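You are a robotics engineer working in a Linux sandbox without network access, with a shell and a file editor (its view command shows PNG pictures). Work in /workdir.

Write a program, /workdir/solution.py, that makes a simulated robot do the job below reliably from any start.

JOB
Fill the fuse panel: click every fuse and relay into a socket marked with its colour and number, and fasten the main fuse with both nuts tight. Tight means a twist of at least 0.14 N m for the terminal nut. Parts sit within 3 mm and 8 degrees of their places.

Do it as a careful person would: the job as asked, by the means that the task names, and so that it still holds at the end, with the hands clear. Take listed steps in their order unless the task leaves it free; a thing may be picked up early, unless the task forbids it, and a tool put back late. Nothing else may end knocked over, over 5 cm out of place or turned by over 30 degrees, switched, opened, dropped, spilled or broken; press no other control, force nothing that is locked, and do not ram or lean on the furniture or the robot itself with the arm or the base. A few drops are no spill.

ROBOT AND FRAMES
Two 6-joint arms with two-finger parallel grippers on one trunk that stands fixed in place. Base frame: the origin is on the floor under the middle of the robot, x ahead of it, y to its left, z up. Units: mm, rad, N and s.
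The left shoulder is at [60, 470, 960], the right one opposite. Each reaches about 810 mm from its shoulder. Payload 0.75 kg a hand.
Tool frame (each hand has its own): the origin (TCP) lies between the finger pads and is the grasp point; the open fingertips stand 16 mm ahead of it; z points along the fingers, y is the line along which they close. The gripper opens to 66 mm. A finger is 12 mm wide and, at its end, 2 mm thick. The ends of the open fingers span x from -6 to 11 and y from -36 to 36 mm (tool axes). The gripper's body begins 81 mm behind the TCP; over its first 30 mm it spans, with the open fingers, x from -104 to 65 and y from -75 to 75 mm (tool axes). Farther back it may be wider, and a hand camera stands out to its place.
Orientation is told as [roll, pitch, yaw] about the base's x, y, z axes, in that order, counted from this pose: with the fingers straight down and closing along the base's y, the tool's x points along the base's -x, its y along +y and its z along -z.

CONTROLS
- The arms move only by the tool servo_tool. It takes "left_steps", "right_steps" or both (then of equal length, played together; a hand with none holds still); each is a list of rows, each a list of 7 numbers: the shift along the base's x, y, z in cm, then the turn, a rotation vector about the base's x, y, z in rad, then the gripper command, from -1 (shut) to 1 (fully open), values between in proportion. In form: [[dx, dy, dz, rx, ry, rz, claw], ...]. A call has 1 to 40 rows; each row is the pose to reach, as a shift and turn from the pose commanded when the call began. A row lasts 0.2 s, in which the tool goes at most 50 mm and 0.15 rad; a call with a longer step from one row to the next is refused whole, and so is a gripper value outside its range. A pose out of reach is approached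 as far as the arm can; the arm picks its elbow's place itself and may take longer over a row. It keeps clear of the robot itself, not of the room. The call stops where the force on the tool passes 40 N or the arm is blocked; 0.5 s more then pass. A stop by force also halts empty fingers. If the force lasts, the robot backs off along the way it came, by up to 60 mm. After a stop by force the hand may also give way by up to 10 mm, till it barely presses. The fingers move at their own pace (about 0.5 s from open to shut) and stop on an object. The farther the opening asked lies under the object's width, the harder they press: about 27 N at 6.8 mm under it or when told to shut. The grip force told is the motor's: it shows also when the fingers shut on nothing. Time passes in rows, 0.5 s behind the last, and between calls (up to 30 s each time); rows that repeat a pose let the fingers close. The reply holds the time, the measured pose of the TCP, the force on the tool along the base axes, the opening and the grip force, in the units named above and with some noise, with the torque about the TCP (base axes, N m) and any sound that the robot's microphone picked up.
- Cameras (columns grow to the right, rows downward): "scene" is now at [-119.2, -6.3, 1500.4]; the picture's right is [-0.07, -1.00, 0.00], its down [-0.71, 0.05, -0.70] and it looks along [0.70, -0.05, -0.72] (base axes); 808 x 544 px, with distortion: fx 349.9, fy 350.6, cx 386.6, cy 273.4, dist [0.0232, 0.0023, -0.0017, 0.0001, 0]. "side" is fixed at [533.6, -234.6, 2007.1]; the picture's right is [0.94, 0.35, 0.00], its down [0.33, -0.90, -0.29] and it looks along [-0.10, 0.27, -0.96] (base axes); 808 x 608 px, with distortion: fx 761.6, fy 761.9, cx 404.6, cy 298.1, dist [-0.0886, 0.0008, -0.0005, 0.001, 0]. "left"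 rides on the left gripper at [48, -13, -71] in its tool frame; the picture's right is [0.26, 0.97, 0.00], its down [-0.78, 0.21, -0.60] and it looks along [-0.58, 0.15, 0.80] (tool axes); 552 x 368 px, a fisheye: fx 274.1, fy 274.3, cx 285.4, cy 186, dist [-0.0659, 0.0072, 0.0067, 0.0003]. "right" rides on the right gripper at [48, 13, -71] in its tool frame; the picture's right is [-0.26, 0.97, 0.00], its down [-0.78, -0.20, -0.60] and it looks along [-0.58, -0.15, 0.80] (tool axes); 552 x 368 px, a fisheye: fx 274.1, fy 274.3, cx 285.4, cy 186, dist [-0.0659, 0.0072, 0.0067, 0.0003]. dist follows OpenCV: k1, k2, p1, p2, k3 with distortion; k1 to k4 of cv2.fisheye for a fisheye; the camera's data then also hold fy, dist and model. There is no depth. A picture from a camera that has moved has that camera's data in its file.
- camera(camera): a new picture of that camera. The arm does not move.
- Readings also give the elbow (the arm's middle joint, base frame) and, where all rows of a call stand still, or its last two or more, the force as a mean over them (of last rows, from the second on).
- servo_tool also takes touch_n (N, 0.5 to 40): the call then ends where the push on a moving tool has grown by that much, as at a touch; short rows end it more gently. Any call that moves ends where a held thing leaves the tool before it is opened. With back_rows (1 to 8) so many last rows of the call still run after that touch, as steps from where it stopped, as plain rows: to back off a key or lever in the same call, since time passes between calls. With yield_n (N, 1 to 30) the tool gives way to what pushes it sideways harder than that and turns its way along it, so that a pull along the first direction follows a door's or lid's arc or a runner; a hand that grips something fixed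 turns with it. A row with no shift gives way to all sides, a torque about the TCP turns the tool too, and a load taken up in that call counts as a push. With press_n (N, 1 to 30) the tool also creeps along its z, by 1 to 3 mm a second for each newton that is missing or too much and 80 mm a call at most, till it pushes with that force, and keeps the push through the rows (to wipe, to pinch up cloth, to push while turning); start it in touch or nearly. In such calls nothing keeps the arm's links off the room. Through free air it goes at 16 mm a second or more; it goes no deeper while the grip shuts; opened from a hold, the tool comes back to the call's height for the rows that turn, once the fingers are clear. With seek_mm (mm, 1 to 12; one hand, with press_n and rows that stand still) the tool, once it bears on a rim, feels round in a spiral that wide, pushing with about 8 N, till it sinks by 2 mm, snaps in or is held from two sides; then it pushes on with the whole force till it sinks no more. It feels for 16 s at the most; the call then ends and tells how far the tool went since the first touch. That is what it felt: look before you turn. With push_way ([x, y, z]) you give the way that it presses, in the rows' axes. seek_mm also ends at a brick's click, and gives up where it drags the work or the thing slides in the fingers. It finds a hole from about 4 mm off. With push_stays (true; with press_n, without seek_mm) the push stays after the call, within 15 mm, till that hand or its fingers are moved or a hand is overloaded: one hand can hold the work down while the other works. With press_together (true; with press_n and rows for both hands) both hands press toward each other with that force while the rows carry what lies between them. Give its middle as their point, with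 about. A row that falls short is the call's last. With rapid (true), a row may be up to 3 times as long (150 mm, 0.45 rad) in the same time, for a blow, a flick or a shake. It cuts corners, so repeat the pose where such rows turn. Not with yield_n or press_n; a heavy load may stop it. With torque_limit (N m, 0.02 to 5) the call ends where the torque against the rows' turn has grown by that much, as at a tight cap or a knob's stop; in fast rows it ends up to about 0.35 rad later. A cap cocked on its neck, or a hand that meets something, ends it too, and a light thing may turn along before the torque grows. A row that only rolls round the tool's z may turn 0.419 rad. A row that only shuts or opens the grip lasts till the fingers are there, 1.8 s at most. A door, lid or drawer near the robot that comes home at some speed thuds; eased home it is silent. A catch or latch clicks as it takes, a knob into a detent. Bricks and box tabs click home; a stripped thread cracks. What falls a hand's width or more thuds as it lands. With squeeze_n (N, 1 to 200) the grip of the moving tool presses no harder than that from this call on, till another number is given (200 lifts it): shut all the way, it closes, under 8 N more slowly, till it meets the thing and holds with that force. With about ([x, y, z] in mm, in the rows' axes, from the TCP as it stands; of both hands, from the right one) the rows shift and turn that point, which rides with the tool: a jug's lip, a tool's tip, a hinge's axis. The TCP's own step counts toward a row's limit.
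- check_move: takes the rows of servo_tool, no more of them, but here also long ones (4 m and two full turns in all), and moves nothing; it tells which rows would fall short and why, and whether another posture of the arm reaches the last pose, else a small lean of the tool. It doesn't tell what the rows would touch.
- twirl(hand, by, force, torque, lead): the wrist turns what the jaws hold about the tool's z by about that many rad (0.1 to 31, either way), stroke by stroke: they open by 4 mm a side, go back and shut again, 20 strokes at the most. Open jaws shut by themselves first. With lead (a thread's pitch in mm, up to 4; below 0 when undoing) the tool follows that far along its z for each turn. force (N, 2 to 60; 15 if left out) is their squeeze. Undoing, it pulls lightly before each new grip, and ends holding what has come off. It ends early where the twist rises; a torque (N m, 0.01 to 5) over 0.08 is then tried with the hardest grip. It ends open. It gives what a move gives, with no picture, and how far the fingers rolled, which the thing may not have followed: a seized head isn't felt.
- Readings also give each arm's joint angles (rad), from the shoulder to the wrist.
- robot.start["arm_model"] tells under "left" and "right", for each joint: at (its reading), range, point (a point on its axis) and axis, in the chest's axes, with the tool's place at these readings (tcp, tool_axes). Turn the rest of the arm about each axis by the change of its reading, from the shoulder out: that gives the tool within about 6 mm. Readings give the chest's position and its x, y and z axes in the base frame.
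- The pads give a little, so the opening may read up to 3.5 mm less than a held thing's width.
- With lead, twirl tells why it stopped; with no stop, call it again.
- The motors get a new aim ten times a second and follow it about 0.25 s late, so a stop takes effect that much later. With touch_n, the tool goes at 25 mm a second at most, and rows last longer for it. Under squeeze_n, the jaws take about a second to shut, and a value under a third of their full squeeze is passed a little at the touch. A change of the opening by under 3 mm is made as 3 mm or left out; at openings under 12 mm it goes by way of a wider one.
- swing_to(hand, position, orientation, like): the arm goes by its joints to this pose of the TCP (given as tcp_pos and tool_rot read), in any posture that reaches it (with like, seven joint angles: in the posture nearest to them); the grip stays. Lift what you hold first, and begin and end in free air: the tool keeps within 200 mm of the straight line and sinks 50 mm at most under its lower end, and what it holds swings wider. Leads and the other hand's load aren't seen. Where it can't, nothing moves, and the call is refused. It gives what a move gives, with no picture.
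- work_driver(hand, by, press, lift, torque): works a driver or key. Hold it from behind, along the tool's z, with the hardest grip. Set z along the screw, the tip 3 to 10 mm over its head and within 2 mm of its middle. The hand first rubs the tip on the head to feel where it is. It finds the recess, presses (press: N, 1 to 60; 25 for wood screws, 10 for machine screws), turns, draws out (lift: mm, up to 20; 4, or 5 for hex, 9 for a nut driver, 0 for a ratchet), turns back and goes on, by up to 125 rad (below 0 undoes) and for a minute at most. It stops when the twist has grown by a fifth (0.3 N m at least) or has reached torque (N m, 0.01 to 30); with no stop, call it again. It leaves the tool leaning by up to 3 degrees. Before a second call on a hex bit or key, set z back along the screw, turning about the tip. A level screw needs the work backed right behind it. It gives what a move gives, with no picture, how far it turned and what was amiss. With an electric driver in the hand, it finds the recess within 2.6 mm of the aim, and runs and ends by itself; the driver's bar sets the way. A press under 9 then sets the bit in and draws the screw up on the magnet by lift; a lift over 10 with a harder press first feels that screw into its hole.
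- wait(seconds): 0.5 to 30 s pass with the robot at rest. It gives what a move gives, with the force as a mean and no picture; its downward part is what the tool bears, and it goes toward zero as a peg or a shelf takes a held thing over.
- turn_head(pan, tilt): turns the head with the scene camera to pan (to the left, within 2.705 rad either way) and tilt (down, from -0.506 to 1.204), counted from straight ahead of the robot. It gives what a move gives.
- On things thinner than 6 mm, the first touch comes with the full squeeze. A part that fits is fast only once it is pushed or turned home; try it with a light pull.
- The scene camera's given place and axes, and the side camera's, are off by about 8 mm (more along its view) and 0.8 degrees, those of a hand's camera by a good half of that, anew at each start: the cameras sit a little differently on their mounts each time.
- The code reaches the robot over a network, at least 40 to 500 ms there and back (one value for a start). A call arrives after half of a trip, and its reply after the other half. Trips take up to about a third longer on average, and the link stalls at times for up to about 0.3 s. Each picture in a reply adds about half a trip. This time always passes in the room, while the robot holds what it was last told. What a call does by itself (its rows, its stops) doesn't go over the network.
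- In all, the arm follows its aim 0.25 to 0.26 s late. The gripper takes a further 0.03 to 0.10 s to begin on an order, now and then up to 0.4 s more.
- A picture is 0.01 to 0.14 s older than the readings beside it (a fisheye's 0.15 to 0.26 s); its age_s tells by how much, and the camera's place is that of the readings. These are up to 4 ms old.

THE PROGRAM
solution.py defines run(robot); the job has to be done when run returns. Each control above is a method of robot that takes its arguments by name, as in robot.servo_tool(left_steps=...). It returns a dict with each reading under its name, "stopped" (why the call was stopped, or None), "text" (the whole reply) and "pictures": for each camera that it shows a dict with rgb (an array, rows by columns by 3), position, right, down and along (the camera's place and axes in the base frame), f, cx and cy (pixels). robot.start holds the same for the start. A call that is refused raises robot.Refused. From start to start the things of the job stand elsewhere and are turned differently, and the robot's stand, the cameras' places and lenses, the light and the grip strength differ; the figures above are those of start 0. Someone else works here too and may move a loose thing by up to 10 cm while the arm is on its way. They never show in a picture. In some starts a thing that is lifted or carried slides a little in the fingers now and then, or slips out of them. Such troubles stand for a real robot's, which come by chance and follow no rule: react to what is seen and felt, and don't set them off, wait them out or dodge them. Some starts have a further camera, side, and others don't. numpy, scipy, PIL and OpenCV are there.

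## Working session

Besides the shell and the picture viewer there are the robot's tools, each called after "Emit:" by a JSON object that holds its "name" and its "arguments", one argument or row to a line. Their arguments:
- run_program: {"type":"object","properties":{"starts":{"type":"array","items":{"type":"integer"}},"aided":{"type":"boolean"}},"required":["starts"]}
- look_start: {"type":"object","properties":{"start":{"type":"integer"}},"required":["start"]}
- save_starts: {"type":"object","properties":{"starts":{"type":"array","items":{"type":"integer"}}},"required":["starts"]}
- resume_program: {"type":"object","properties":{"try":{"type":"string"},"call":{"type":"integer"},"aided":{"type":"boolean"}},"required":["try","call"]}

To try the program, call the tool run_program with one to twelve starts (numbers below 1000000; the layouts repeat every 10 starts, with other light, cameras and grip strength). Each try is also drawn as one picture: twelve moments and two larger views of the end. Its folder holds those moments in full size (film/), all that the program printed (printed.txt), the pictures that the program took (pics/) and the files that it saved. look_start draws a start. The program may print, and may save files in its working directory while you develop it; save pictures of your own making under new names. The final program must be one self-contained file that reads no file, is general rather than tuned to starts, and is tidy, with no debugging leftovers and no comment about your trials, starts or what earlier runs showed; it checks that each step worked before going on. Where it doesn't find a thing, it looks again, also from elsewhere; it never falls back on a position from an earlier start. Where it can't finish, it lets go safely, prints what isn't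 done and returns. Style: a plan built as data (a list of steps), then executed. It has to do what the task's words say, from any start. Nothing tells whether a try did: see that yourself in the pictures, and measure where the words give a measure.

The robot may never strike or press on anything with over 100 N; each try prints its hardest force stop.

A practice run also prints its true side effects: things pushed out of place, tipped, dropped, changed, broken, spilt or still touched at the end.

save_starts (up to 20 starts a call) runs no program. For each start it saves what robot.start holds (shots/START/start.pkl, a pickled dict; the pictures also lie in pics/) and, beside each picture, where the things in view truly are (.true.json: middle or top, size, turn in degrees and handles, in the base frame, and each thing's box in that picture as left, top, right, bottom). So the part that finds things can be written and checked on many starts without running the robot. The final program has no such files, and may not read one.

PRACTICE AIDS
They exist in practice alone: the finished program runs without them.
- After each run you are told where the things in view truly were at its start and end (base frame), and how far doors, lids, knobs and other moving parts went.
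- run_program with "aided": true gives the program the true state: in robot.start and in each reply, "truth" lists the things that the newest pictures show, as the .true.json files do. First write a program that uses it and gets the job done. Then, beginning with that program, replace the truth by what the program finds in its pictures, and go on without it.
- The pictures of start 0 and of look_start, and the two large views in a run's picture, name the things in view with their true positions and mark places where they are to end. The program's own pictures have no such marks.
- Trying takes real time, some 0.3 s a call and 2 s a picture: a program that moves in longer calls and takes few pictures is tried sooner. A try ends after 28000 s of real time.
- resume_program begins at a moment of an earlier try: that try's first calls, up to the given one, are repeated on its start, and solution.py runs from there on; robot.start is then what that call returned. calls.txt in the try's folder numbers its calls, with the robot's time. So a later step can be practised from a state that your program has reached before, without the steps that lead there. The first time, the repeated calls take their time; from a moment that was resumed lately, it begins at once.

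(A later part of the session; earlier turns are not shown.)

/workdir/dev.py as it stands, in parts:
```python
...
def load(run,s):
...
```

Emit:
{"name": "run_program", "arguments": {
  "starts": [70,71,75,77,78,73]
}}

```text
start 70: the program ran to its end; ended at 3080 s after 1460 calls; force stops 0; side effects: none; picture: runs/034_start70/film.png
truly, at the start (base frame, mm): main fuse middle [488.0, 298.0, 826.0], turned 145.0 degrees; green blade fuse middle [675.0, 359.0, 804.0], turned 88.0 degrees; yellow blade fuse middle [423.0, 370.0, 804.0], turned -26.0 degrees; blue blade fuse middle [625.0, 398.0, 804.0], turned 40.0 degrees; orange blade fuse middle [415.0, 210.0, 804.0], turned -41.0 degrees; yellow blade fuse middle [636.0, 201.0, 804.0], turned -175.0 degrees; red blade fuse middle [680.0, 122.0, 804.0], turned -163.0 degrees; green blade fuse middle [556.0, 459.0, 804.0], turned 11.0 degrees; orange blade fuse middle [553.0, 384.0, 804.0], turned 108.0 degrees; pink cartridge fuse middle [514.0, -87.0, 819.0], turned -97.0 degrees; yellow cartridge fuse middle [556.0, -189.0, 819.0], turned -97.0 degrees; green cartridge fuse middle [455.0, -129.0, 819.0], turned -97.0 degrees; pink cartridge fuse middle [503.0, -183.0, 819.0], turned -97.0 degrees; red cartridge fuse middle [567.0, -93.0, 819.0], turned -97.0 degrees; black relay middle [449.0, -176.0, 825.0], turned -97.0 degrees; white relay middle [562.0, -141.0, 825.0], turned -97.0 degrees
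truly, at the end (base frame, mm): main fuse middle [532.0, 7.0, 840.0], turned -91.0 degrees; green blade fuse middle [481.0, 186.0, 828.0], turned -90.0 degrees; yellow blade fuse middle [479.0, 70.0, 828.0], turned -91.0 degrees; blue blade fuse middle [480.0, 128.0, 828.0], turned -91.0 degrees; orange blade fuse middle [479.0, 99.0, 828.0], turned -91.0 degrees; yellow blade fuse middle [480.0, 157.0, 828.0], turned 89.0 degrees; red blade fuse middle [479.0, 41.0, 828.0], turned -91.0 degrees; green blade fuse middle [479.0, 12.0, 828.0], turned -91.0 degrees; orange blade fuse middle [478.0, -17.0, 828.0], turned -91.0 degrees; pink cartridge fuse middle [535.0, 101.0, 832.0], turned -91.0 degrees; yellow cartridge fuse middle [535.0, 159.0, 832.0], turned -91.0 degrees; green cartridge fuse middle [535.0, 130.0, 832.0], turned -91.0 degrees; pink cartridge fuse middle [536.0, 188.0, 832.0], turned -91.0 degrees; red cartridge fuse middle [534.0, 72.0, 832.0], turned -92.0 degrees; black relay middle [585.0, 2.0, 831.0], turned -90.0 degrees; white relay middle [587.0, 110.0, 831.0], turned -92.0 degrees
Nut 1 is down, and holds against 0.17 N m.
Nut 2 is down, and holds against 0.16 N m.
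307 MB 26 steps 3079 s 3858 real {'press': 30, 'TRACKFAIL': 2, 'FIND': 5, 'DRAG': 2, 'LIFTOFF': 1, 'TROUBLE': 3, 'BACKOFF': 3, 'rebase': 1}

start 71: the program ran to its end; ended at 5417 s after 2451 calls; force stops 0; side effects: panel right tipped; picture: runs/034_start71/film.png
truly, at the start (base frame, mm): main fuse middle [600.0, 379.0, 821.0], turned 1.0 degrees; green blade fuse middle [363.0, 236.0, 804.0], turned 35.0 degrees; yellow blade fuse middle [522.0, 490.0, 804.0], turned 170.0 degrees; blue blade fuse middle [536.0, 434.0, 804.0], turned 33.0 degrees; orange blade fuse middle [353.0, 279.0, 804.0], turned 100.0 degrees; yellow blade fuse middle [465.0, 481.0, 804.0], turned -7.0 degrees; red blade fuse middle [625.0, 430.0, 804.0], turned -64.0 degrees; green blade fuse middle [391.0, 519.0, 804.0], turned 133.0 degrees; orange blade fuse middle [619.0, 220.0, 804.0], turned -150.0 degrees; pink cartridge fuse middle [496.0, -53.0, 819.0], turned -80.0 degrees; yellow cartridge fuse middle [566.0, -138.0, 819.0], turned -80.0 degrees; green cartridge fuse middle [451.0, -109.0, 819.0], turned -80.0 degrees; pink cartridge fuse middle [512.0, -147.0, 819.0], turned -80.0 degrees; red cartridge fuse middle [550.0, -44.0, 819.0], turned -80.0 degrees; black relay middle [459.0, -156.0, 825.0], turned -80.0 degrees; white relay middle [558.0, -91.0, 825.0], turned -80.0 degrees
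truly, at the end (base frame, mm): main fuse middle [483.0, 58.0, 840.0], turned -90.0 degrees; green blade fuse middle [431.0, 236.0, 828.0], turned -90.0 degrees; yellow blade fuse middle [431.0, 207.0, 828.0], turned -90.0 degrees; blue blade fuse middle [431.0, 178.0, 828.0], turned -90.0 degrees; orange blade fuse middle [431.0, 33.0, 828.0], turned 90.0 degrees; yellow blade fuse middle [431.0, 120.0, 828.0], turned -90.0 degrees; red blade fuse middle [431.0, 91.0, 828.0], turned -90.0 degrees; green blade fuse middle [431.0, 62.0, 828.0], turned -90.0 degrees; orange blade fuse middle [431.0, 149.0, 828.0], turned -90.0 degrees; pink cartridge fuse middle [486.0, 152.0, 832.0], turned -89.0 degrees; yellow cartridge fuse middle [486.0, 210.0, 832.0], turned 91.0 degrees; green cartridge fuse middle [486.0, 181.0, 832.0], turned -88.0 degrees; pink cartridge fuse middle [699.0, 195.0, 806.0], turned 45.0 degrees; red cartridge fuse middle [486.0, 123.0, 832.0], turned -91.0 degrees; black relay middle [538.0, 54.0, 831.0], turned 91.0 degrees; white relay middle [538.0, 162.0, 832.0], turned -89.0 degrees
411 MB 22 steps 5416 s 5231 real {'press': 26, 'TRACKFAIL': 48, 'FIND': 17, 'STOP': 1, 'TROUBLE': 13, 'BACKOFF': 13, 'DRAG': 1, 'FAILED': 9}

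start 75: the program ran to its end; ended at 3743 s after 1728 calls; force stops 0; side effects: none; picture: runs/034_start75/film.png
truly, at the start (base frame, mm): main fuse middle [663.0, 322.0, 818.0], turned -161.0 degrees; green blade fuse middle [399.0, 216.0, 804.0], turned -52.0 degrees; yellow blade fuse middle [411.0, 294.0, 804.0], turned 134.0 degrees; blue blade fuse middle [537.0, 382.0, 804.0], turned -55.0 degrees; orange blade fuse middle [640.0, 384.0, 804.0], turned 56.0 degrees; yellow blade fuse middle [446.0, 463.0, 804.0], turned -109.0 degrees; red blade fuse middle [591.0, 467.0, 804.0], turned 169.0 degrees; green blade fuse middle [461.0, 397.0, 804.0], turned 46.0 degrees; orange blade fuse middle [459.0, 226.0, 808.0], turned -90.0 degrees; pink cartridge fuse middle [497.0, -92.0, 819.0], turned -83.0 degrees; yellow cartridge fuse middle [562.0, -181.0, 819.0], turned -83.0 degrees; green cartridge fuse middle [449.0, -146.0, 819.0], turned -83.0 degrees; pink cartridge fuse middle [509.0, -187.0, 819.0], turned -83.0 degrees; red cartridge fuse middle [551.0, -85.0, 819.0], turned -83.0 degrees; black relay middle [455.0, -193.0, 825.0], turned -83.0 degrees; white relay middle [557.0, -133.0, 825.0], turned -83.0 degrees
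truly, at the end (base frame, mm): main fuse middle [532.0, 8.0, 840.0], turned 89.0 degrees; green blade fuse middle [480.0, 186.0, 829.0], turned 90.0 degrees; yellow blade fuse middle [480.0, 157.0, 828.0], turned -90.0 degrees; blue blade fuse middle [480.0, 128.0, 828.0], turned -90.0 degrees; orange blade fuse middle [480.0, 99.0, 828.0], turned -90.0 degrees; yellow blade fuse middle [479.0, 70.0, 828.0], turned -90.0 degrees; red blade fuse middle [479.0, 41.0, 828.0], turned -90.0 degrees; green blade fuse middle [479.0, 12.0, 828.0], turned -90.0 degrees; orange blade fuse middle [478.0, -17.0, 828.0], turned -90.0 degrees; pink cartridge fuse middle [535.0, 101.0, 832.0], turned -90.0 degrees; yellow cartridge fuse middle [535.0, 159.0, 832.0], turned -90.0 degrees; green cartridge fuse middle [535.0, 130.0, 832.0], turned -91.0 degrees; pink cartridge fuse middle [536.0, 188.0, 832.0], turned -91.0 degrees; red cartridge fuse middle [535.0, 72.0, 832.0], turned -91.0 degrees; black relay middle [585.0, 2.0, 832.0], turned -91.0 degrees; white relay middle [587.0, 110.0, 831.0], turned -90.0 degrees
Nut 2 is down, and holds against 0.19 N m.
Nut 1 is down, and holds against 0.16 N m.
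414 MB 26 steps 3742 s 4831 real {'press': 42, 'rebase': 3, 'LIFTOFF': 8, 'ASIDE': 1, 'TRACKFAIL': 2, 'FIND': 1, 'TROUBLE': 3, 'BACKOFF': 3, 'FAILED': 1}

start 77: the program ran to its end; ended at 2991 s after 1263 calls; force stops 0; side effects: none; picture: runs/034_start77/film.png
truly, at the start (base frame, mm): main fuse middle [610.0, 314.0, 818.0], turned -7.0 degrees; green blade fuse middle [588.0, 443.0, 804.0], turned -167.0 degrees; yellow blade fuse middle [627.0, 165.0, 804.0], turned 171.0 degrees; blue blade fuse middle [364.0, 408.0, 804.0], turned 118.0 degrees; orange blade fuse middle [518.0, 430.0, 804.0], turned 157.0 degrees; yellow blade fuse middle [390.0, 482.0, 804.0], turned 104.0 degrees; red blade fuse middle [530.0, 508.0, 804.0], turned -10.0 degrees; green blade fuse middle [626.0, 390.0, 804.0], turned 0.0 degrees; orange blade fuse middle [424.0, 276.0, 804.0], turned -33.0 degrees; pink cartridge fuse middle [538.0, -43.0, 819.0], turned -86.0 degrees; yellow cartridge fuse middle [600.0, -134.0, 819.0], turned -86.0 degrees; green cartridge fuse middle [488.0, -95.0, 819.0], turned -86.0 degrees; pink cartridge fuse middle [546.0, -138.0, 819.0], turned -86.0 degrees; red cartridge fuse middle [592.0, -38.0, 819.0], turned -86.0 degrees; black relay middle [492.0, -143.0, 825.0], turned -86.0 degrees; white relay middle [596.0, -86.0, 825.0], turned -86.0 degrees
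truly, at the end (base frame, mm): main fuse middle [482.0, 57.0, 840.0], turned -91.0 degrees; green blade fuse middle [429.0, 63.0, 828.0], turned -90.0 degrees; yellow blade fuse middle [430.0, 208.0, 828.0], turned -90.0 degrees; blue blade fuse middle [430.0, 179.0, 828.0], turned -90.0 degrees; orange blade fuse middle [429.0, 34.0, 828.0], turned -90.0 degrees; yellow blade fuse middle [429.0, 121.0, 828.0], turned -90.0 degrees; red blade fuse middle [429.0, 92.0, 828.0], turned -91.0 degrees; green blade fuse middle [430.0, 237.0, 828.0], turned -91.0 degrees; orange blade fuse middle [430.0, 150.0, 828.0], turned -91.0 degrees; pink cartridge fuse middle [486.0, 239.0, 832.0], turned -90.0 degrees; yellow cartridge fuse middle [486.0, 210.0, 832.0], turned -90.0 degrees; green cartridge fuse middle [485.0, 181.0, 832.0], turned -90.0 degrees; pink cartridge fuse middle [485.0, 152.0, 832.0], turned -90.0 degrees; red cartridge fuse middle [485.0, 123.0, 832.0], turned -90.0 degrees; black relay middle [537.0, 215.0, 831.0], turned -90.0 degrees; white relay middle [537.0, 161.0, 831.0], turned -90.0 degrees
Nut 1 is down, and holds against 0.19 N m.
Nut 2 is down, and holds against 0.22 N m.
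449 MB 26 steps 2991 s 3568 real {'press': 31, 'LIFTOFF': 1, 'TROUBLE': 3, 'BACKOFF': 3}

start 78: the program ran to its end; ended at 2790 s after 1180 calls; force stops 0; side effects: none; picture: runs/034_start78/film.png
truly, at the start (base frame, mm): main fuse middle [430.0, 329.0, 826.0], turned 101.0 degrees; green blade fuse middle [431.0, 458.0, 804.0], turned -13.0 degrees; yellow blade fuse middle [369.0, 473.0, 804.0], turned -131.0 degrees; blue blade fuse middle [548.0, 471.0, 804.0], turned -64.0 degrees; orange blade fuse middle [615.0, 216.0, 804.0], turned -20.0 degrees; yellow blade fuse middle [489.0, 475.0, 804.0], turned -138.0 degrees; red blade fuse middle [610.0, 371.0, 804.0], turned 171.0 degrees; green blade fuse middle [595.0, 263.0, 804.0], turned -128.0 degrees; orange blade fuse middle [358.0, 192.0, 804.0], turned 83.0 degrees; pink cartridge fuse middle [488.0, -29.0, 819.0], turned -90.0 degrees; yellow cartridge fuse middle [541.0, -126.0, 819.0], turned -90.0 degrees; green cartridge fuse middle [434.0, -77.0, 819.0], turned -90.0 degrees; pink cartridge fuse middle [487.0, -125.0, 819.0], turned -90.0 degrees; red cartridge fuse middle [542.0, -30.0, 819.0], turned -90.0 degrees; black relay middle [433.0, -125.0, 825.0], turned -90.0 degrees; white relay middle [542.0, -78.0, 825.0], turned -90.0 degrees
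truly, at the end (base frame, mm): main fuse middle [481.0, 58.0, 840.0], turned -91.0 degrees; green blade fuse middle [429.0, 62.0, 828.0], turned -91.0 degrees; yellow blade fuse middle [430.0, 207.0, 828.0], turned -91.0 degrees; blue blade fuse middle [430.0, 178.0, 828.0], turned -90.0 degrees; orange blade fuse middle [429.0, 149.0, 828.0], turned -91.0 degrees; yellow blade fuse middle [429.0, 120.0, 828.0], turned -90.0 degrees; red blade fuse middle [429.0, 91.0, 829.0], turned -91.0 degrees; green blade fuse middle [430.0, 236.0, 828.0], turned -91.0 degrees; orange blade fuse middle [428.0, 33.0, 828.0], turned -91.0 degrees; pink cartridge fuse middle [485.0, 151.0, 832.0], turned -91.0 degrees; yellow cartridge fuse middle [485.0, 209.0, 832.0], turned -90.0 degrees; green cartridge fuse middle [485.0, 180.0, 832.0], turned -89.0 degrees; pink cartridge fuse middle [486.0, 238.0, 832.0], turned -90.0 degrees; red cartridge fuse middle [485.0, 122.0, 832.0], turned -90.0 degrees; black relay middle [535.0, 52.0, 832.0], turned -90.0 degrees; white relay middle [537.0, 160.0, 831.0], turned -91.0 degrees
Nut 1 is down, and holds against 0.25 N m.
Nut 2 is down, and holds against 0.24 N m.
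434 MB 26 steps 2790 s 3533 real {'press': 29, 'FIND': 3, 'DRAG': 1, 'TRACKFAIL': 1, 'LIFTOFF': 2}

start 73: the program ran to its end; ended at 3753 s after 1833 calls; force stops 0; side effects: none; picture: runs/034_start73/film.png
truly, at the start (base frame, mm): main fuse middle [545.0, 200.0, 826.0], turned -15.0 degrees; green blade fuse middle [544.0, 320.0, 804.0], turned 163.0 degrees; yellow blade fuse middle [456.0, 181.0, 804.0], turned -27.0 degrees; blue blade fuse middle [500.0, 318.0, 804.0], turned -25.0 degrees; orange blade fuse middle [458.0, 110.0, 804.0], turned 118.0 degrees; yellow blade fuse middle [702.0, 108.0, 804.0], turned -55.0 degrees; red blade fuse middle [553.0, 411.0, 804.0], turned -49.0 degrees; green blade fuse middle [646.0, 382.0, 804.0], turned -88.0 degrees; orange blade fuse middle [589.0, 331.0, 804.0], turned -46.0 degrees; pink cartridge fuse middle [553.0, -159.0, 819.0], turned -93.0 degrees; yellow cartridge fuse middle [602.0, -257.0, 819.0], turned -93.0 degrees; green cartridge fuse middle [497.0, -204.0, 819.0], turned -93.0 degrees; pink cartridge fuse middle [548.0, -255.0, 819.0], turned -93.0 degrees; red cartridge fuse middle [607.0, -161.0, 819.0], turned -93.0 degrees; black relay middle [494.0, -252.0, 825.0], turned -93.0 degrees; white relay middle [604.0, -209.0, 825.0], turned -93.0 degrees
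truly, at the end (base frame, mm): main fuse middle [582.0, -44.0, 840.0], turned 88.0 degrees; green blade fuse middle [531.0, 136.0, 829.0], turned -91.0 degrees; yellow blade fuse middle [529.0, 20.0, 828.0], turned -91.0 degrees; blue blade fuse middle [530.0, 78.0, 828.0], turned -90.0 degrees; orange blade fuse middle [529.0, -67.0, 828.0], turned 90.0 degrees; yellow blade fuse middle [530.0, 107.0, 828.0], turned -90.0 degrees; red blade fuse middle [529.0, -9.0, 829.0], turned -90.0 degrees; green blade fuse middle [529.0, -38.0, 828.0], turned -91.0 degrees; orange blade fuse middle [530.0, 49.0, 828.0], turned -91.0 degrees; pink cartridge fuse middle [586.0, 138.0, 832.0], turned -90.0 degrees; yellow cartridge fuse middle [586.0, 109.0, 832.0], turned -90.0 degrees; green cartridge fuse middle [585.0, 80.0, 832.0], turned -91.0 degrees; pink cartridge fuse middle [585.0, 51.0, 832.0], turned -90.0 degrees; red cartridge fuse middle [585.0, 22.0, 832.0], turned -91.0 degrees; black relay middle [636.0, -47.0, 831.0], turned -89.0 degrees; white relay middle [637.0, 61.0, 832.0], turned -91.0 degrees
Nut 1 is down, and holds against 0.34 N m.
Nut 2 is down, and holds against 0.28 N m.
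315 MB 26 steps 3753 s 4326 real {'press': 29, 'FIND': 3, 'DRAG': 1, 'TRACKFAIL': 2, 'TROUBLE': 14, 'BACKOFF': 14, 'LIFTOFF': 1}
```

```bash
cd /workdir && grep -n -E "STEP|FAILED|STOP|HEARD thud|TROUBLE|DRAG|dragged|rebase" runs/034_start71/ev.txt | grep -v "HEARD snap" | cut -c1-200 | sed -n 18,90p
```

```text
218:490 1231 STEP click a cartridge into socket 13
236:525 1320 STEP click a cartridge into socket 12
246:541 1347 STEP click a cartridge into socket 11
259:558 1394 HEARD thud, thud
260:558 1394 STOP stopped in row 12 (left hand): the held thing left the tool; the commanded pose is now the measured one
261:559 1395 TROUBLE the left arm was stopped: stopped in row 12 (left hand): the held thing left the tool; the commanded pose is now the measured one
286:596 1473 STEP click a cartridge into socket 10
324:687 1689 DRAG yellow cartridge 133,9,-23
340:724 1778 dragged 118,124,-24
358:755 1848 STEP click a cartridge into socket 9
392:895 2153 TROUBLE the pink cartridge is not to be found
417:1027 2422 TROUBLE the pink cartridge is not to be found
419:1029 2443 FAILED click a cartridge into socket 9 the pink cartridge is not to be found
420:1029 2443 STEP click a cartridge into socket 9
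444:1164 2702 TROUBLE the pink cartridge is not to be found
446:1166 2726 FAILED click a cartridge into socket 9 the pink cartridge is not to be found
447:1166 2726 STEP click a cartridge into socket 9
472:1307 2995 TROUBLE the pink cartridge is not to be found
474:1309 3015 FAILED click a cartridge into socket 9 the pink cartridge is not to be found
475:1309 3015 STEP put the main fuse on its studs
485:1326 3062 STEP fasten nut 1
513:1457 3338 TROUBLE the brass nut is not to be found
538:1595 3612 TROUBLE the brass nut is not to be found
540:1597 3629 FAILED fasten nut 1 the brass nut is not to be found
541:1597 3629 STEP fasten nut 2
567:1734 3930 TROUBLE the brass nut is not to be found
590:1885 4252 TROUBLE the brass nut is not to be found
592:1887 4269 FAILED fasten nut 2 the brass nut is not to be found
593:1887 4269 STEP fasten nut 1
615:2024 4537 TROUBLE the brass nut is not to be found
617:2026 4556 FAILED fasten nut 1 the brass nut is not to be found
618:2026 4556 STEP fasten nut 2
640:2167 4844 TROUBLE the brass nut is not to be found
642:2169 4860 FAILED fasten nut 2 the brass nut is not to be found
643:2169 4860 STEP fasten nut 1
665:2310 5118 TROUBLE the brass nut is not to be found
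667:2312 5137 FAILED fasten nut 1 the brass nut is not to be found
668:2312 5137 STEP fasten nut 2
690:2449 5400 TROUBLE the brass nut is not to be found
692:2451 5416 FAILED fasten nut 2 the brass nut is not to be found
```

View /workdir/runs/034_start71/film.png

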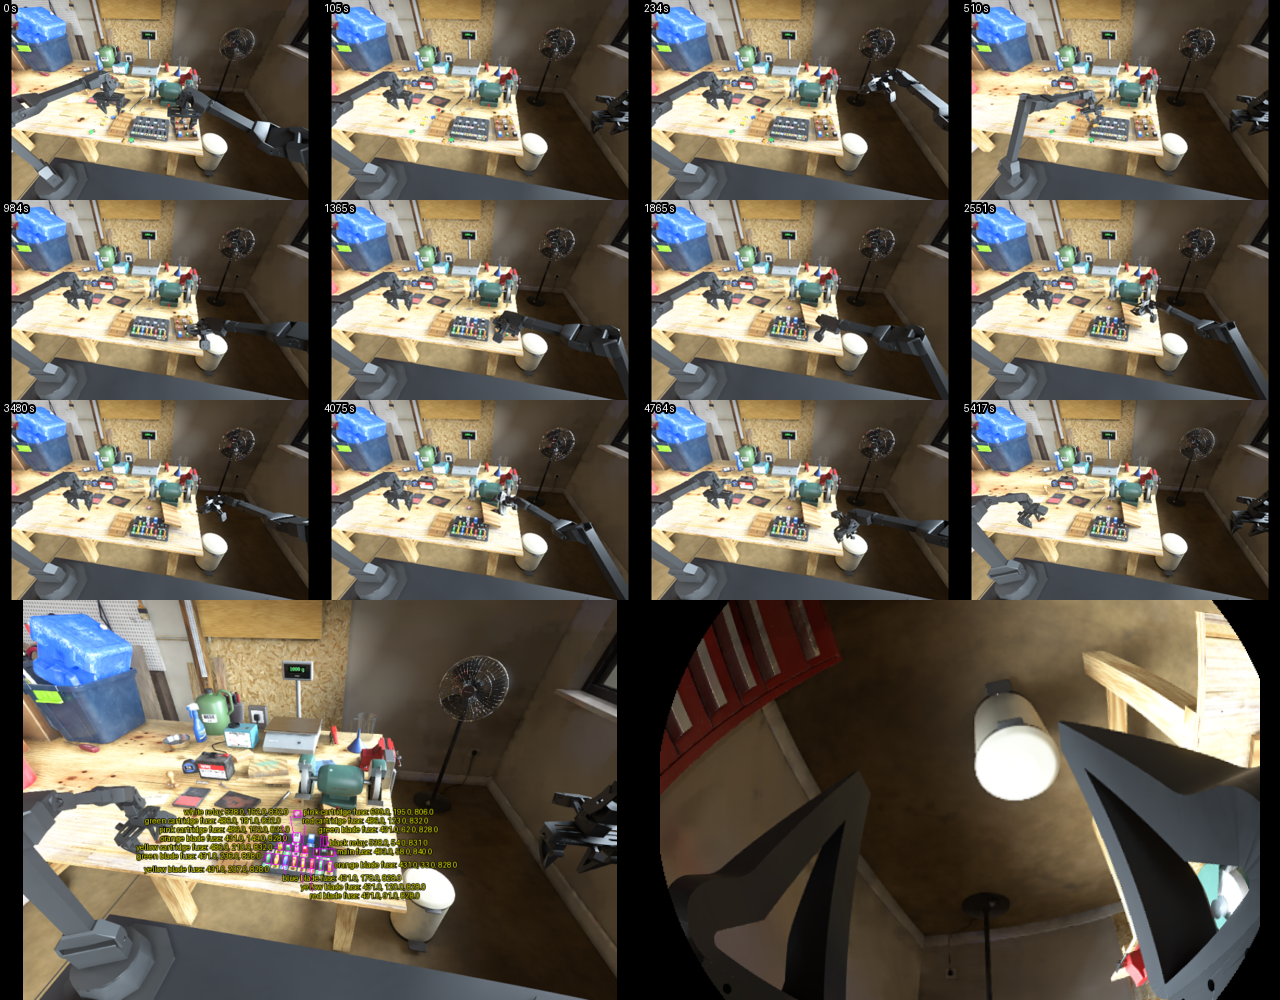

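```bash
cd /workdir && sed -n 236,290p runs/034_start71/ev.txt | cut -c1-220; sed -n 548,562p runs/034_start71/calls.txt | cut -c1-260; ls runs/034_start71/film | head -30; cat ov.py | head -60
```

```text
525 1320 STEP click a cartridge into socket 12
525 1320 pick pink cartridge left 15 18,-183,-10 lean33h az100 sl14 -> 7,21,-11 lean33h az90 last
527 1323 track pink cartridge 38/39 -0.2,0.2,0.4 -0.0,0.0,0.0 panel 31/31 0.7,-0.3,-0.4
529 1325 track pink cartridge 32/33 0.0,-0.2,-0.1 -0.0,0.0,0.2 
531 1329 grip op 13.8 F 32.6 17.4,-183.2,-2.8
533 1331 gauge pink cartridge 27/34 d0.1 n1 0.3,0.0,0.3 0.1,0.1,-0.1 op 13.8 
536 1336 gauge pink cartridge 28/34 d0.3 n1 -0.1,0.0,-0.0 0.1,0.1,-0.0 op 13.8 panel 190/201 0.2,-0.1,0.2
538 1342 HEARD snap
539 1343 press pink cartridge lean37h az96 -0.1,0.1,10.9 0.1,-0.0,0.2 => 0.3,-0.1,1.2 -4.1,-3.7,1.2 CLICK  F -4,2,1 sank
539 1343 release pink cartridge 7.6,20.6,-9.8 -4.1,-3.7,1.2
541 1347 STEP click a cartridge into socket 11
541 1347 pick green cartridge left 15 -28,-239,-10 lean42l az99 sl22 -> 7,50,-11 lean42l az90 last
543 1353 TRACKFAIL green cartridge 14/24 0.3,0.0,-0.3 0.0,-0.0,2.4 
543 1353 undetected green cartridge 
543 1353 FIND green cartridge -28,-239,-10
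548 1368 track pink cartridge 32/33 -0.4,-0.9,0.1 0.0,-0.0,0.4 panel 35/35 -0.5,0.5,0.4
548 1368 stock 2 ['4,216@0', '47,-226@10'] []
548 1368 found -28,-239,-11 -0.00,0.00,1.00 True
548 1368 pick green cartridge left 15 -28,-239,-11 lean42l az98 sl21 -> 7,50,-11 lean42l az90 last
551 1381 track green cartridge 21/48 -0.8,5.4,-1.6 0.0,0.0,7.3 
553 1384 track green cartridge 24/46 -0.7,-0.8,0.8 0.0,-0.0,-0.0 
555 1387 grip op 13.8 F 32.7 -28.7,-235.2,-4.5
557 1389 gauge green cartridge 12/30 d4.2 n10 0.0,-0.0,0.0 0.0,0.0,0.0 op 13.8 
558 1394 HEARD thud, thud
558 1394 STOP stopped in row 12 (left hand): the held thing left the tool; the commanded pose is now the measured one
559 1395 TROUBLE the left arm was stopped: stopped in row 12 (left hand): the held thing left the tool; the commanded pose is now the measured one
559 1395 BACKOFF op 0.0
561 1398 FIND green cartridge 16,-10,69
565 1405 TRACKFAIL green cartridge 0/0 0.0,0.0,0.0 0.0,0.0,0.0 noviews
565 1405 undetected green cartridge 0.62
565 1405 detect green cartridge 0.97,0.83,0.62 32,-31,6 0.00,1.00,-0.00
565 1405 stock 2 ['4,216@0', '47,-226@10'] []
565 1405 found 32,-31,6 0.00,1.00,-0.00 True
565 1405 pick green cartridge left 28 32,-31,6 lean9h az173 sl39 -> -44,227,-5 lean9h az-0 
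567 1413 track green cartridge 44/54 0.2,0.2,0.1 -0.0,-0.1,0.1 panel 129/141 -0.1,0.1,-0.2
569 1416 track green cartridge 44/54 -0.1,0.0,-0.3 0.0,-0.1,0.2 panel 99/109 -0.0,0.1,-0.1
571 1420 grip op 27.0 F 33.1 30.3,-29.9,5.8
573 1422 gauge green cartridge 35/44 d-0.3 n1 0.0,0.0,-0.0 0.2,-0.8,-0.3 op 27.0 panel 108/124 0.4,-0.2,0.1
573 1422 put green cartridge -44,227,-5 lean10h az-2
576 1434 gauge green cartridge 38/44 d0.6 n1 -0.1,-0.2,0.1 -0.2,-0.3,0.3 op 27.0 
578 1438 release green cartridge -43.3,226.1,-4.3 -0.1,127.1,127.2
580 1441 pick green cartridge left 15 -43,240,-5 lean48h az90 sl102 -> 7,50,-11 lean42l az90 last
582 1446 track green cartridge 42/45 0.1,-0.0,0.3 0.1,-0.0,-0.0 
584 1447 track green cartridge 35/45 -0.3,-0.1,0.1 0.1,-0.0,0.1 
586 1451 grip op 13.8 F 32.9 -43.8,245.9,-5.7
588 1453 gauge green cartridge 31/32 d2.0 n1 -0.9,0.1,0.7 0.1,-0.6,-0.2 op 13.8 
591 1462 gauge green cartridge 24/36 d0.3 n1 2.6,-0.2,1.6 -0.1,0.0,-0.2 op 13.8 panel 116/121 -0.3,0.4,0.1
593 1468 HEARD snap
594 1469 press green cartridge lean46l az94 -0.0,0.2,10.1 0.0,0.1,0.2 => 0.3,-0.8,-2.8 -4.5,-2.9,1.4 CLICK  F -3,-0,0 sank
594 1469 release green cartridge 7.6,48.9,-13.8 4.5,-7.0,-178.4
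596 1473 STEP click a cartridge into socket 10
596 1473 pick yellow cartridge right 12 87,-269,-12 lean27h az-171 sl62 -> -16,-105,0 lean27h az-105 
599 1485 TRACKFAIL yellow cartridge 0/32 0.0,0.0,0.0 0.0,0.0,0.0 
599 1485 undetected yellow cartridge 
599 1485 FIND yellow cartridge 87,-269,-12
548 1368.5 s camera
549 1376.2 s servo_tool
550 1381.4 s servo_tool
551 1381.6 s camera
552 1383.7 s servo_tool
553 1383.9 s camera
554 1385.8 s servo_tool
555 1387.1 s servo_tool
556 1389.4 s servo_tool
557 1389.6 s camera
558 1394.0 s servo_tool
559 1394.9 s swing_to
560 1395.8 s swing_to
561 1397.9 s servo_tool
562 1402.5 s servo_tool
00_0s.png
01_105s.png
02_234s.png
03_510s.png
04_984s.png
05_1365s.png
06_1865s.png
07_2551s.png
08_3480s.png
09_4075s.png
10_4764s.png
11_5417s.png
from dev import *
import os,re
def getlog(run,s): return pickle.load(open(f'/workdir/runs/{run:03d}_start{s}/log.pkl','rb'))
def getview(run,s,m):
    d=f'/workdir/runs/{run:03d}_start{s}/pics/'
    calls=[int(l.split()[0]) for l in open(d+'../calls.txt') if 'camera' in l]; pics=sorted((f[:-4] for f in glob.glob(d+'*.png') if not os.path.basename(f).startswith('000_') and re.match(r'\d+_(left|right|scene|side)\.png',os.path.basename(f))),key=lambda f:int(os.path.basename(f).split('_')[0]))
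    v=View(loadpic(pics[calls.index(m['n'])-len(calls)])); v.bare=v.hidden.copy(); v.q,v.opening,v.neutral,v.T,v.tool,v.h,v.n=m['q'],m['opening'],m['neutral'],m['T'],m['tool'],m['h'],m['n']; v.mount=m['mount']; v.meta=m
    for finger in apply(inv(v.mount), finger_points(v.opening, FINGER[:, 0])[:, :, :4]):
        for a, b in zip(finger, finger[1:]): v.hidden |= v.cover(np.r_[a, b])
    return v
def views(run,s,ns):
    L=getlog(run,s); M={m['n']:m for m in L['V']}; return [getview(run,s,M[n]) for n in ns]
def overlay(v,k=2,panel=True):
    im=cv2.resize(v.rgb,None,fx=k,fy=k,interpolation=cv2.INTER_CUBIC)
    if panel:
        P=np.concatenate([LABEL_EDGES]+SOCKET_EDGES)[:,0]; P=P[apply(v.T,P)[:,2]>5]; draw(v,P,im,k,(0,255,255),1)
    for kind,T,g,n in v.meta['fits'][-1:]:
        e=part_edges(kind,apply(inv(T),v.eye)); draw(v,apply(T,e[:,0]),im,k,(255,0,255),1)
    cv2.putText(im,str(v.n),(5,20),0,.7,(255,255,255),2)
    return im
def crop(v,half=26,px=420,fit=-1,T=None,kind=None):
    if T is None: kind,T,g,n=v.meta['fits'][fit]
    c=apply(T,(0,0,5)); im,pr=zoom(v,c,half,px,up=-v.T[1,:3]); e=part_edges(kind,apply(inv(T),v.eye))
    dots(im,pr(apply(T,e[:,0])),r=1); cv2.putText(im,str(v.n),(5,20),0,.7,(255,255,255),2); return im
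if __name__=='__main__':
    run,s=int(sys.argv[2]),int(sys.argv[3]); V=views(run,s,[int(x) for x in sys.argv[4:]])
    if sys.argv[1]=='full': save('o',grid([overlay(v,1.5 if len(V)>1 else 2.5) for v in V],min(2,len(V))))
    else: save('o',grid([crop(v) for v in V],min(4,len(V))))
def survey_views(run,s):
    ev=[l.split() for l in open(f'/workdir/runs/{run:03d}_start{s}/ev.txt')]
    a=[int(e[0]) for e in ev if e[2:]==['STEP','find','the','parts']][0]; b=[int(e[0]) for e in ev if e[2]=='stock'][0]
    L=getlog(run,s); return [getview(run,s,m) for m in L['V'] if a<m['n']<=b]
```

```bash
cd /workdir && python3 ov.py full 34 71 543 551 553 557 && python3 - <<'E'
import pickle,numpy as np
L=pickle.load(open('runs/034_start71/log.pkl','rb'))
for e in L['log']:
    if 549<=e['n']<=560 and e['name']!='camera':
        r=e['r']; print(e['n'],e['name'],r['t'],r['left_tcp_pos'],r['left_contact_force'],r['left_moment'],r['left_opening'],r.get('heard'))
print('--- normal picks')
for e in L['log']:
    if 528<=e['n']<=535 and e['name']!='camera':
        r=e['r']; print(e['n'],e['name'],r['t'],r['left_tcp_pos'],r['left_contact_force'],r['left_moment'],r['left_opening'],r.get('heard'))
E
```

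```text
549 servo_tool 1376.2 [386.8, 510.5, 1019.0] [3.4, -0.1, -0.3] [-0.02, 0.01, -0.05] 65.7 None
550 servo_tool 1381.4 [443.2, -108.9, 869.9] [-9.8, 12.1, 2.1] [0.06, -0.03, 0.02] 44.7 None
552 servo_tool 1383.7 [441.0, -103.1, 849.8] [10.7, -12.1, -3.8] [0.11, 0.07, -0.11] 32.7 None
554 servo_tool 1385.8 [440.3, -103.9, 840.3] [-1.9, 3.2, 2.8] [0.08, 0.07, -0.02] 32.7 None
555 servo_tool 1387.1 [440.1, -104.7, 840.5] [-1.5, 5.3, 2.8] [0.04, 0.02, -0.16] 13.8 None
556 servo_tool 1389.4 [438.8, -103.0, 854.8] [2.1, -1.7, -8.5] [-0.09, -0.04, -0.09] 13.8 None
558 servo_tool 1394.0 [489.5, 124.8, 907.2] [-4.6, 2.7, -0.7] [-0.07, -0.06, 0.05] 0.0 thud, thud
559 swing_to 1394.9 [489.5, 124.7, 907.3] [-1.5, 0.5, -0.4] [-0.06, -0.05, 0.04] 0.0 None
560 swing_to 1395.8 [489.6, 124.7, 907.3] [-1.1, 0.7, -0.8] [-0.07, -0.08, 0.04] 0.0 None
--- normal picks
528 servo_tool 1324.8 [491.4, -49.6, 854.8] [0.0, 0.1, 2.7] [0.13, 0.08, 0.0] 32.7 None
530 servo_tool 1327.4 [490.6, -49.0, 838.9] [-0.4, 2.2, 1.5] [0.12, 0.06, -0.02] 32.7 None
531 servo_tool 1328.7 [490.2, -49.4, 838.6] [0.8, -1.1, 3.3] [0.06, 0.03, -0.1] 13.8 None
532 servo_tool 1331.0 [489.9, -49.7, 861.9] [0.4, -0.6, -5.4] [-0.11, -0.04, 0.02] 13.8 None
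534 servo_tool 1334.8 [482.7, 161.4, 872.8] [1.3, -1.2, 2.6] [-0.02, 0.11, -0.07] 13.8 None
535 servo_tool 1336.3 [482.2, 162.1, 861.6] [1.0, 0.0, 3.4] [0.08, 0.1, -0.01] 13.8 None
```

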